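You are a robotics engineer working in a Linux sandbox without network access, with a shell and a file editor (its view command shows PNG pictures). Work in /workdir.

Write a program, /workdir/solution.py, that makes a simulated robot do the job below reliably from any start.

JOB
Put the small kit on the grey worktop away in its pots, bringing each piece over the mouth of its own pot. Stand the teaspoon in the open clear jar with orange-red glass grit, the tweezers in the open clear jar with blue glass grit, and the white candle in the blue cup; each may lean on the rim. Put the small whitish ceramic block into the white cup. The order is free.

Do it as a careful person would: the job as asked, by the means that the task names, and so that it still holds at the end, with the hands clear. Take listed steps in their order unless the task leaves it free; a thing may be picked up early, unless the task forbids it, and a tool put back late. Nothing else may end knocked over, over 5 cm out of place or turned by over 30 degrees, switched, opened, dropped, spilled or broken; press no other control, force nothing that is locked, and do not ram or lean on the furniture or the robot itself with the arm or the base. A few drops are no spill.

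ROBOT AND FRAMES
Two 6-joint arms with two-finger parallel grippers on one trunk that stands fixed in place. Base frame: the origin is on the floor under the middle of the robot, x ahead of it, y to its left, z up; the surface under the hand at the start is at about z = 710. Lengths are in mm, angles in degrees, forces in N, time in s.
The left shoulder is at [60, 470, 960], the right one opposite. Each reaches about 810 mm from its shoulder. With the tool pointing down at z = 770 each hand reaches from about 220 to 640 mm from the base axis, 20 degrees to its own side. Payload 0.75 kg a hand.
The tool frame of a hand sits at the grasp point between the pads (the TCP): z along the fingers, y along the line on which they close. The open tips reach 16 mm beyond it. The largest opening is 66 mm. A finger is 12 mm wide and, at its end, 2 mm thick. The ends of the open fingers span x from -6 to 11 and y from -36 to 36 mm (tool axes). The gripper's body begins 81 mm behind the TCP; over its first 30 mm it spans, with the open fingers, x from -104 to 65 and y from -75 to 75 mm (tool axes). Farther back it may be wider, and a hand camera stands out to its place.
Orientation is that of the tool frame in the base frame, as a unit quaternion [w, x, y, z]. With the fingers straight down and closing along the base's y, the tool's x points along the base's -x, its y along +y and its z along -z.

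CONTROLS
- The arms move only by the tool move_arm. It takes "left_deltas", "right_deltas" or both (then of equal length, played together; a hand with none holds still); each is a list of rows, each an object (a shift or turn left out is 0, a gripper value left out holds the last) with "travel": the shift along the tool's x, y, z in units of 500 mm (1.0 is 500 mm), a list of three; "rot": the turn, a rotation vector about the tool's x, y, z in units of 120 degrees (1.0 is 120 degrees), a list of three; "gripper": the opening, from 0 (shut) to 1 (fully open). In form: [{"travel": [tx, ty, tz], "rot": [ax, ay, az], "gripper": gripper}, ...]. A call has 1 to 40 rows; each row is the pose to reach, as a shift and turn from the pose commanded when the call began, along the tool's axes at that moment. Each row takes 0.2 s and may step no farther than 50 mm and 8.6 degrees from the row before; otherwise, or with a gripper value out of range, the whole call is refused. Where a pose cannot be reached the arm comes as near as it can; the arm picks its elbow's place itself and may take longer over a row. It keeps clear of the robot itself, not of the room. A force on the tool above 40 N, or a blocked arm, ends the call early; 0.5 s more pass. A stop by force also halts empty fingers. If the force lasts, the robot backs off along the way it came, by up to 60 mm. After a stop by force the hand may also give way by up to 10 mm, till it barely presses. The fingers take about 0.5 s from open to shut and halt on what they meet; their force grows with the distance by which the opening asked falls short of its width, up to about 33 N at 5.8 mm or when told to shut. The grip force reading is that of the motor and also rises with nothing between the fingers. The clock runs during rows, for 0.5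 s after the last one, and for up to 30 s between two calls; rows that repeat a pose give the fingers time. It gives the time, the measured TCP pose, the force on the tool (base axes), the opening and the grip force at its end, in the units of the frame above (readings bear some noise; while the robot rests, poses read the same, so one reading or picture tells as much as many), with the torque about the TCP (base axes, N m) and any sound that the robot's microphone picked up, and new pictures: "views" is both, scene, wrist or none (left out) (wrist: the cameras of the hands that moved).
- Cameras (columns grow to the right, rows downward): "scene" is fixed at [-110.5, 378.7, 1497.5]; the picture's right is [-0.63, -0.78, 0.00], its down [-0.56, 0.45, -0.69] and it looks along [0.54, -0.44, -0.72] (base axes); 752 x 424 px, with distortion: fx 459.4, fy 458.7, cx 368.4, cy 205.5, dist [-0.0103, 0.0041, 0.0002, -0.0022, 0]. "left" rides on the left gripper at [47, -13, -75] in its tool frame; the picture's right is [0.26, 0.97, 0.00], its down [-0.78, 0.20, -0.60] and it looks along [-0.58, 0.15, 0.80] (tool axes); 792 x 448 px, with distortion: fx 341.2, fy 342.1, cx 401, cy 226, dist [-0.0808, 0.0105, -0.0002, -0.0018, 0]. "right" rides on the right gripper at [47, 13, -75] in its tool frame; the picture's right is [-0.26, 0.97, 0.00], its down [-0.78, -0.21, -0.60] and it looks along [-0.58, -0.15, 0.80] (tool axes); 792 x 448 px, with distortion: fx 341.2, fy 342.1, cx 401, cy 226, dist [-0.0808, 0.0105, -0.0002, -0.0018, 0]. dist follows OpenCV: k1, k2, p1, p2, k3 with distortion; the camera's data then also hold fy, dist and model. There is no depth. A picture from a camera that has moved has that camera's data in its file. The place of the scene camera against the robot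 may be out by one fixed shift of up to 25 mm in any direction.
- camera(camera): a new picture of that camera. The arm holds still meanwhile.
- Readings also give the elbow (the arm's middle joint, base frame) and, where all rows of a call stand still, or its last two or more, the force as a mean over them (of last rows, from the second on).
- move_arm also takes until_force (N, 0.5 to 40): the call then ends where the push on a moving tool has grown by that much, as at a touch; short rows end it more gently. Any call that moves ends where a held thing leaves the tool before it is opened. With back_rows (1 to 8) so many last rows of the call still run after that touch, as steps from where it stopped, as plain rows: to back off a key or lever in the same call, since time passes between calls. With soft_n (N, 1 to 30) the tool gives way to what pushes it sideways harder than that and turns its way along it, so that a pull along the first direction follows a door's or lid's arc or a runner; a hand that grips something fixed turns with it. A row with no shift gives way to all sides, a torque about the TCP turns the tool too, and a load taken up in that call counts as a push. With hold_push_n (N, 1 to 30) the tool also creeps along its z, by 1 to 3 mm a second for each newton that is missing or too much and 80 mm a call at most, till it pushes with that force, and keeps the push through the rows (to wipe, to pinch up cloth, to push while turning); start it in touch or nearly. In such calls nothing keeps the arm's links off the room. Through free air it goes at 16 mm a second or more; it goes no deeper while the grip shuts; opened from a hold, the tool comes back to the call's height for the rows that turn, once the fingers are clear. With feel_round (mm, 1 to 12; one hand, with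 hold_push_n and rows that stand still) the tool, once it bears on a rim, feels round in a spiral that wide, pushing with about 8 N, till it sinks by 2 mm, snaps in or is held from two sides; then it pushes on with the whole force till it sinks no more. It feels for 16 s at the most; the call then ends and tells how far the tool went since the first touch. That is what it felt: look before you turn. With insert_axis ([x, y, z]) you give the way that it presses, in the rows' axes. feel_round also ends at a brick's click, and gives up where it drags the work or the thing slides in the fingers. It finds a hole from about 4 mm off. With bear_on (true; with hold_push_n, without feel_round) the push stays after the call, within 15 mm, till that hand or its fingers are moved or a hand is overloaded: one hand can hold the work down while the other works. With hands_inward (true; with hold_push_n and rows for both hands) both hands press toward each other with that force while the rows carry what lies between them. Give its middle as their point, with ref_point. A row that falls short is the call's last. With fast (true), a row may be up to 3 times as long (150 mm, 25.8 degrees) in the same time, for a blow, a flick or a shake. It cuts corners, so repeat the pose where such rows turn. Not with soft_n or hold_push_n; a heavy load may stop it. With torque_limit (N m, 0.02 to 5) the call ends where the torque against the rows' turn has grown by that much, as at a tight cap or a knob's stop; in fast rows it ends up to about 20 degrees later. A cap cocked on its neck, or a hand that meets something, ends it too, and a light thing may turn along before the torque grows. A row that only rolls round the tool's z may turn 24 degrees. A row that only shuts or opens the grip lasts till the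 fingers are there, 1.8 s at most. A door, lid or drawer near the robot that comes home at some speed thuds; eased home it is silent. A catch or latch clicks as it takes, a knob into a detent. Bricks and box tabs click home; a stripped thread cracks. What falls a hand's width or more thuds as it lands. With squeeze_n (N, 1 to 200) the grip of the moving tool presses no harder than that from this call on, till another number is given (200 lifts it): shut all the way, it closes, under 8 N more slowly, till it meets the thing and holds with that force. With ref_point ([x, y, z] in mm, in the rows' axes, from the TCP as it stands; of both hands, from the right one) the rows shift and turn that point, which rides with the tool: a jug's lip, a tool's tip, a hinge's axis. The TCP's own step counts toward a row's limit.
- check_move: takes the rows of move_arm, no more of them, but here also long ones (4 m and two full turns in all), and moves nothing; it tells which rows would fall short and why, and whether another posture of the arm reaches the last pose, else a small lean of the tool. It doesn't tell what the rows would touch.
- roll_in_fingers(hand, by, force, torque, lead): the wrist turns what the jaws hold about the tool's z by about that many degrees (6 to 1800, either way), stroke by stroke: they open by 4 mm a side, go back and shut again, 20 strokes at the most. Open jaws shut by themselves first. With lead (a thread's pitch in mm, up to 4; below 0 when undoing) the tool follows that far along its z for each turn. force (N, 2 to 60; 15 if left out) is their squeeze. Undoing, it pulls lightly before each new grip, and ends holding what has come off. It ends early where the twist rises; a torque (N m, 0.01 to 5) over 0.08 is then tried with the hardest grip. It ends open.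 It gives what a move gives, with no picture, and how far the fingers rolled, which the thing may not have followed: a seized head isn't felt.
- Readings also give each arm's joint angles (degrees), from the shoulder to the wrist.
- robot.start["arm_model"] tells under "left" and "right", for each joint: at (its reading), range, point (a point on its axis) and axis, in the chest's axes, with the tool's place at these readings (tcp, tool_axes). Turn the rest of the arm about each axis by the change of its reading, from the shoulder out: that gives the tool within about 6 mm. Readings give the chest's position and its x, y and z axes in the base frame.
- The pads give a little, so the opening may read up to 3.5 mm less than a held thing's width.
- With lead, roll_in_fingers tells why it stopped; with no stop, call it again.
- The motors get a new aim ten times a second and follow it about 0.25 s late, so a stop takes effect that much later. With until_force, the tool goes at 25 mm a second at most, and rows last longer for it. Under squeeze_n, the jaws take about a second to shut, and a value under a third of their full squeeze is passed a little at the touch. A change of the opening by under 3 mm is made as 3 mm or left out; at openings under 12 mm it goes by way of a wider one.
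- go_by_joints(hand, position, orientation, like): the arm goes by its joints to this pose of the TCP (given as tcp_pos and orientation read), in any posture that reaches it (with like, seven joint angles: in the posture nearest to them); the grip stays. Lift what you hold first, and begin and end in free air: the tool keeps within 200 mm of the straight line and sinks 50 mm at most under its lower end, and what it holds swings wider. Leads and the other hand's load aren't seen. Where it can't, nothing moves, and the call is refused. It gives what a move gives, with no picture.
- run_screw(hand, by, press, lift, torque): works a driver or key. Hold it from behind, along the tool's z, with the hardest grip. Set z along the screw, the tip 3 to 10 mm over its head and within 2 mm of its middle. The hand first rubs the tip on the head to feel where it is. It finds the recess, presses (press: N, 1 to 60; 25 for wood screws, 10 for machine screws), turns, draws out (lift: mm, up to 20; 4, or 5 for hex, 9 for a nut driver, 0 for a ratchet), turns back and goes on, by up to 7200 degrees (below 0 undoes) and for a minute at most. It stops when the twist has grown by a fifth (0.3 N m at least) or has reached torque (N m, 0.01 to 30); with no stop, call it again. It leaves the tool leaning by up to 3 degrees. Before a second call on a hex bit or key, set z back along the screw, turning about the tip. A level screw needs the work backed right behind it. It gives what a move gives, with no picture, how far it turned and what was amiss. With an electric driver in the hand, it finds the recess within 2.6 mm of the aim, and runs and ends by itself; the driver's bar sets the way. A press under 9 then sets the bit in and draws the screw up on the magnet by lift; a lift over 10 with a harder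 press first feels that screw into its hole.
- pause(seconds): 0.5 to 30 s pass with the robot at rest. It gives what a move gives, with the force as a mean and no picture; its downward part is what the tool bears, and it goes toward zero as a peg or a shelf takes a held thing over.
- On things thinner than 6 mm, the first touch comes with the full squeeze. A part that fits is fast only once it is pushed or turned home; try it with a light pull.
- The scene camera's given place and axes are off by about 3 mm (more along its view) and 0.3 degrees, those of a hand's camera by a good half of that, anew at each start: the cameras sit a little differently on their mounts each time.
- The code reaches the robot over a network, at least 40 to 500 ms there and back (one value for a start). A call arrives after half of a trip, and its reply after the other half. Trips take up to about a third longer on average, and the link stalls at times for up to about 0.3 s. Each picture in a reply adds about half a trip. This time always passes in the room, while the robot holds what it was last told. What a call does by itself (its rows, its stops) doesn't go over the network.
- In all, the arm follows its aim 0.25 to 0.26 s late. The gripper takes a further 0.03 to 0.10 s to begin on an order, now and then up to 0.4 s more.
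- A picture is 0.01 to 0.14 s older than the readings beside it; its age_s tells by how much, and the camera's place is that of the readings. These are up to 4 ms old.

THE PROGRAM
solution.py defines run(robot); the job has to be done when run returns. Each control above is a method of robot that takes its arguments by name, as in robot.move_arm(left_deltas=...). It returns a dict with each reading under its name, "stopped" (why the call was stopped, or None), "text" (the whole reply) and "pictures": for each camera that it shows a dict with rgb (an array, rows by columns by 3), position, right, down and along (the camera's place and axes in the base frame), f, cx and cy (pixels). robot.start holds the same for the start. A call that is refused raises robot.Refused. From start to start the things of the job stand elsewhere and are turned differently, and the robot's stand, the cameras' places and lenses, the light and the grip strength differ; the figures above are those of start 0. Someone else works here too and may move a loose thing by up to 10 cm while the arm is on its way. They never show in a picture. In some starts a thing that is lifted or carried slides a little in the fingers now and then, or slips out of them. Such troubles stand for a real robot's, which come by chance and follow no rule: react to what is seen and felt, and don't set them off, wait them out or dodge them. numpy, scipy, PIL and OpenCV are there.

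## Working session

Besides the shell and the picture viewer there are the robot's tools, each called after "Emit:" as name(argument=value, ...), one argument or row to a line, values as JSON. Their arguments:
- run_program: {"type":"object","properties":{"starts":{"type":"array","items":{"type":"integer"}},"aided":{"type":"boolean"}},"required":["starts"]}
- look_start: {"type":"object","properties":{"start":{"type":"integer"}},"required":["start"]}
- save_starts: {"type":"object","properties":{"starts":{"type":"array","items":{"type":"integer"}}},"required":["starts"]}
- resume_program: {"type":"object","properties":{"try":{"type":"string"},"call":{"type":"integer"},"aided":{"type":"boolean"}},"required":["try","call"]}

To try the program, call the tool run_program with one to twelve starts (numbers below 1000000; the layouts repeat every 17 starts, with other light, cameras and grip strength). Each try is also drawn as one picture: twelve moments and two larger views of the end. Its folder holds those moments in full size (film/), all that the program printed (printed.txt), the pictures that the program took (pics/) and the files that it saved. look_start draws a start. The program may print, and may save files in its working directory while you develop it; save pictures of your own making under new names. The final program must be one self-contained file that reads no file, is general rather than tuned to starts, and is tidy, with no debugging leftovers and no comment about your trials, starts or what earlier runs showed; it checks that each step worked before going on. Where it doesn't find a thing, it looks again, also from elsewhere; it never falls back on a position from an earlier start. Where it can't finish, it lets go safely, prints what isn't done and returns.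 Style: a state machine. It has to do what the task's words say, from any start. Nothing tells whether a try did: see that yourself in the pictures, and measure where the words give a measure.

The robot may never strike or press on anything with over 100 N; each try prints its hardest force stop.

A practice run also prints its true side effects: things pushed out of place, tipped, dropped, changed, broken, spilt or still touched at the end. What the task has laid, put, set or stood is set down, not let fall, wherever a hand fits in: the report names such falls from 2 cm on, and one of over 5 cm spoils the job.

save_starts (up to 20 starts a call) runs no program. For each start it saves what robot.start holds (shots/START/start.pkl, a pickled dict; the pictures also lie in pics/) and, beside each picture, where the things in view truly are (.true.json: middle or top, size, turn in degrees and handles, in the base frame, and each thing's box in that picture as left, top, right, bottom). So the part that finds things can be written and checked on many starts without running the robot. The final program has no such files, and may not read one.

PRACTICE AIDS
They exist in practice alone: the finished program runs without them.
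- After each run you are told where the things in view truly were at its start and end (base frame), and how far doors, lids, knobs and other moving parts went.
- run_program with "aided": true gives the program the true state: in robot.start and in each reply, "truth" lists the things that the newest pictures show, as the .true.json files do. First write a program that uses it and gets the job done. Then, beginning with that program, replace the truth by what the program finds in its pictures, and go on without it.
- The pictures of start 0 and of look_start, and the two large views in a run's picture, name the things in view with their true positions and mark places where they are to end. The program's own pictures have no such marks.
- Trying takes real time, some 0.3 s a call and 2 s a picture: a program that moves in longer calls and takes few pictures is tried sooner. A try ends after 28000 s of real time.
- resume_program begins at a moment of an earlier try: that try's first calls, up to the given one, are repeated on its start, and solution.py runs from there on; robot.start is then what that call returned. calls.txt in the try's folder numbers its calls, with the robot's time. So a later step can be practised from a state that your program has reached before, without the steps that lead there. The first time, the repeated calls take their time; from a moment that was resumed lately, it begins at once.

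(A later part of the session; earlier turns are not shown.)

View /tmp/stop1058.png

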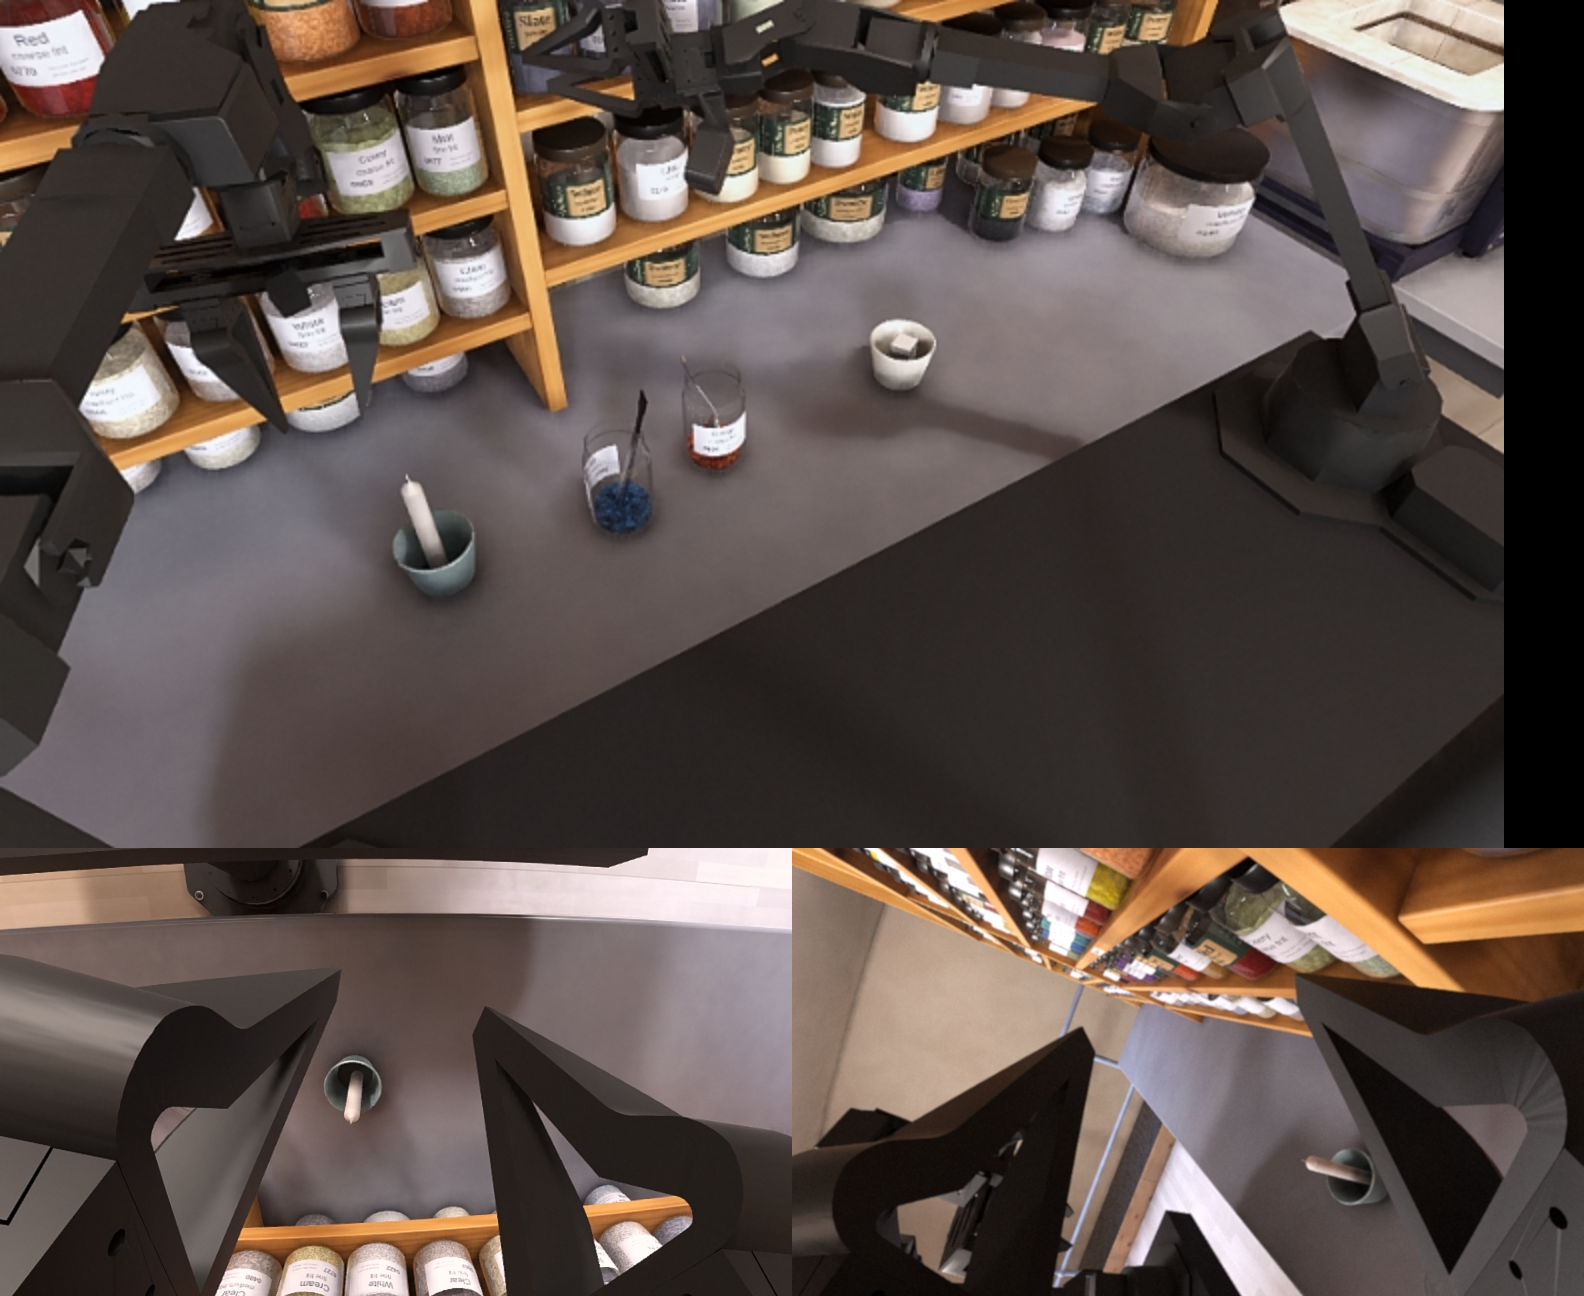

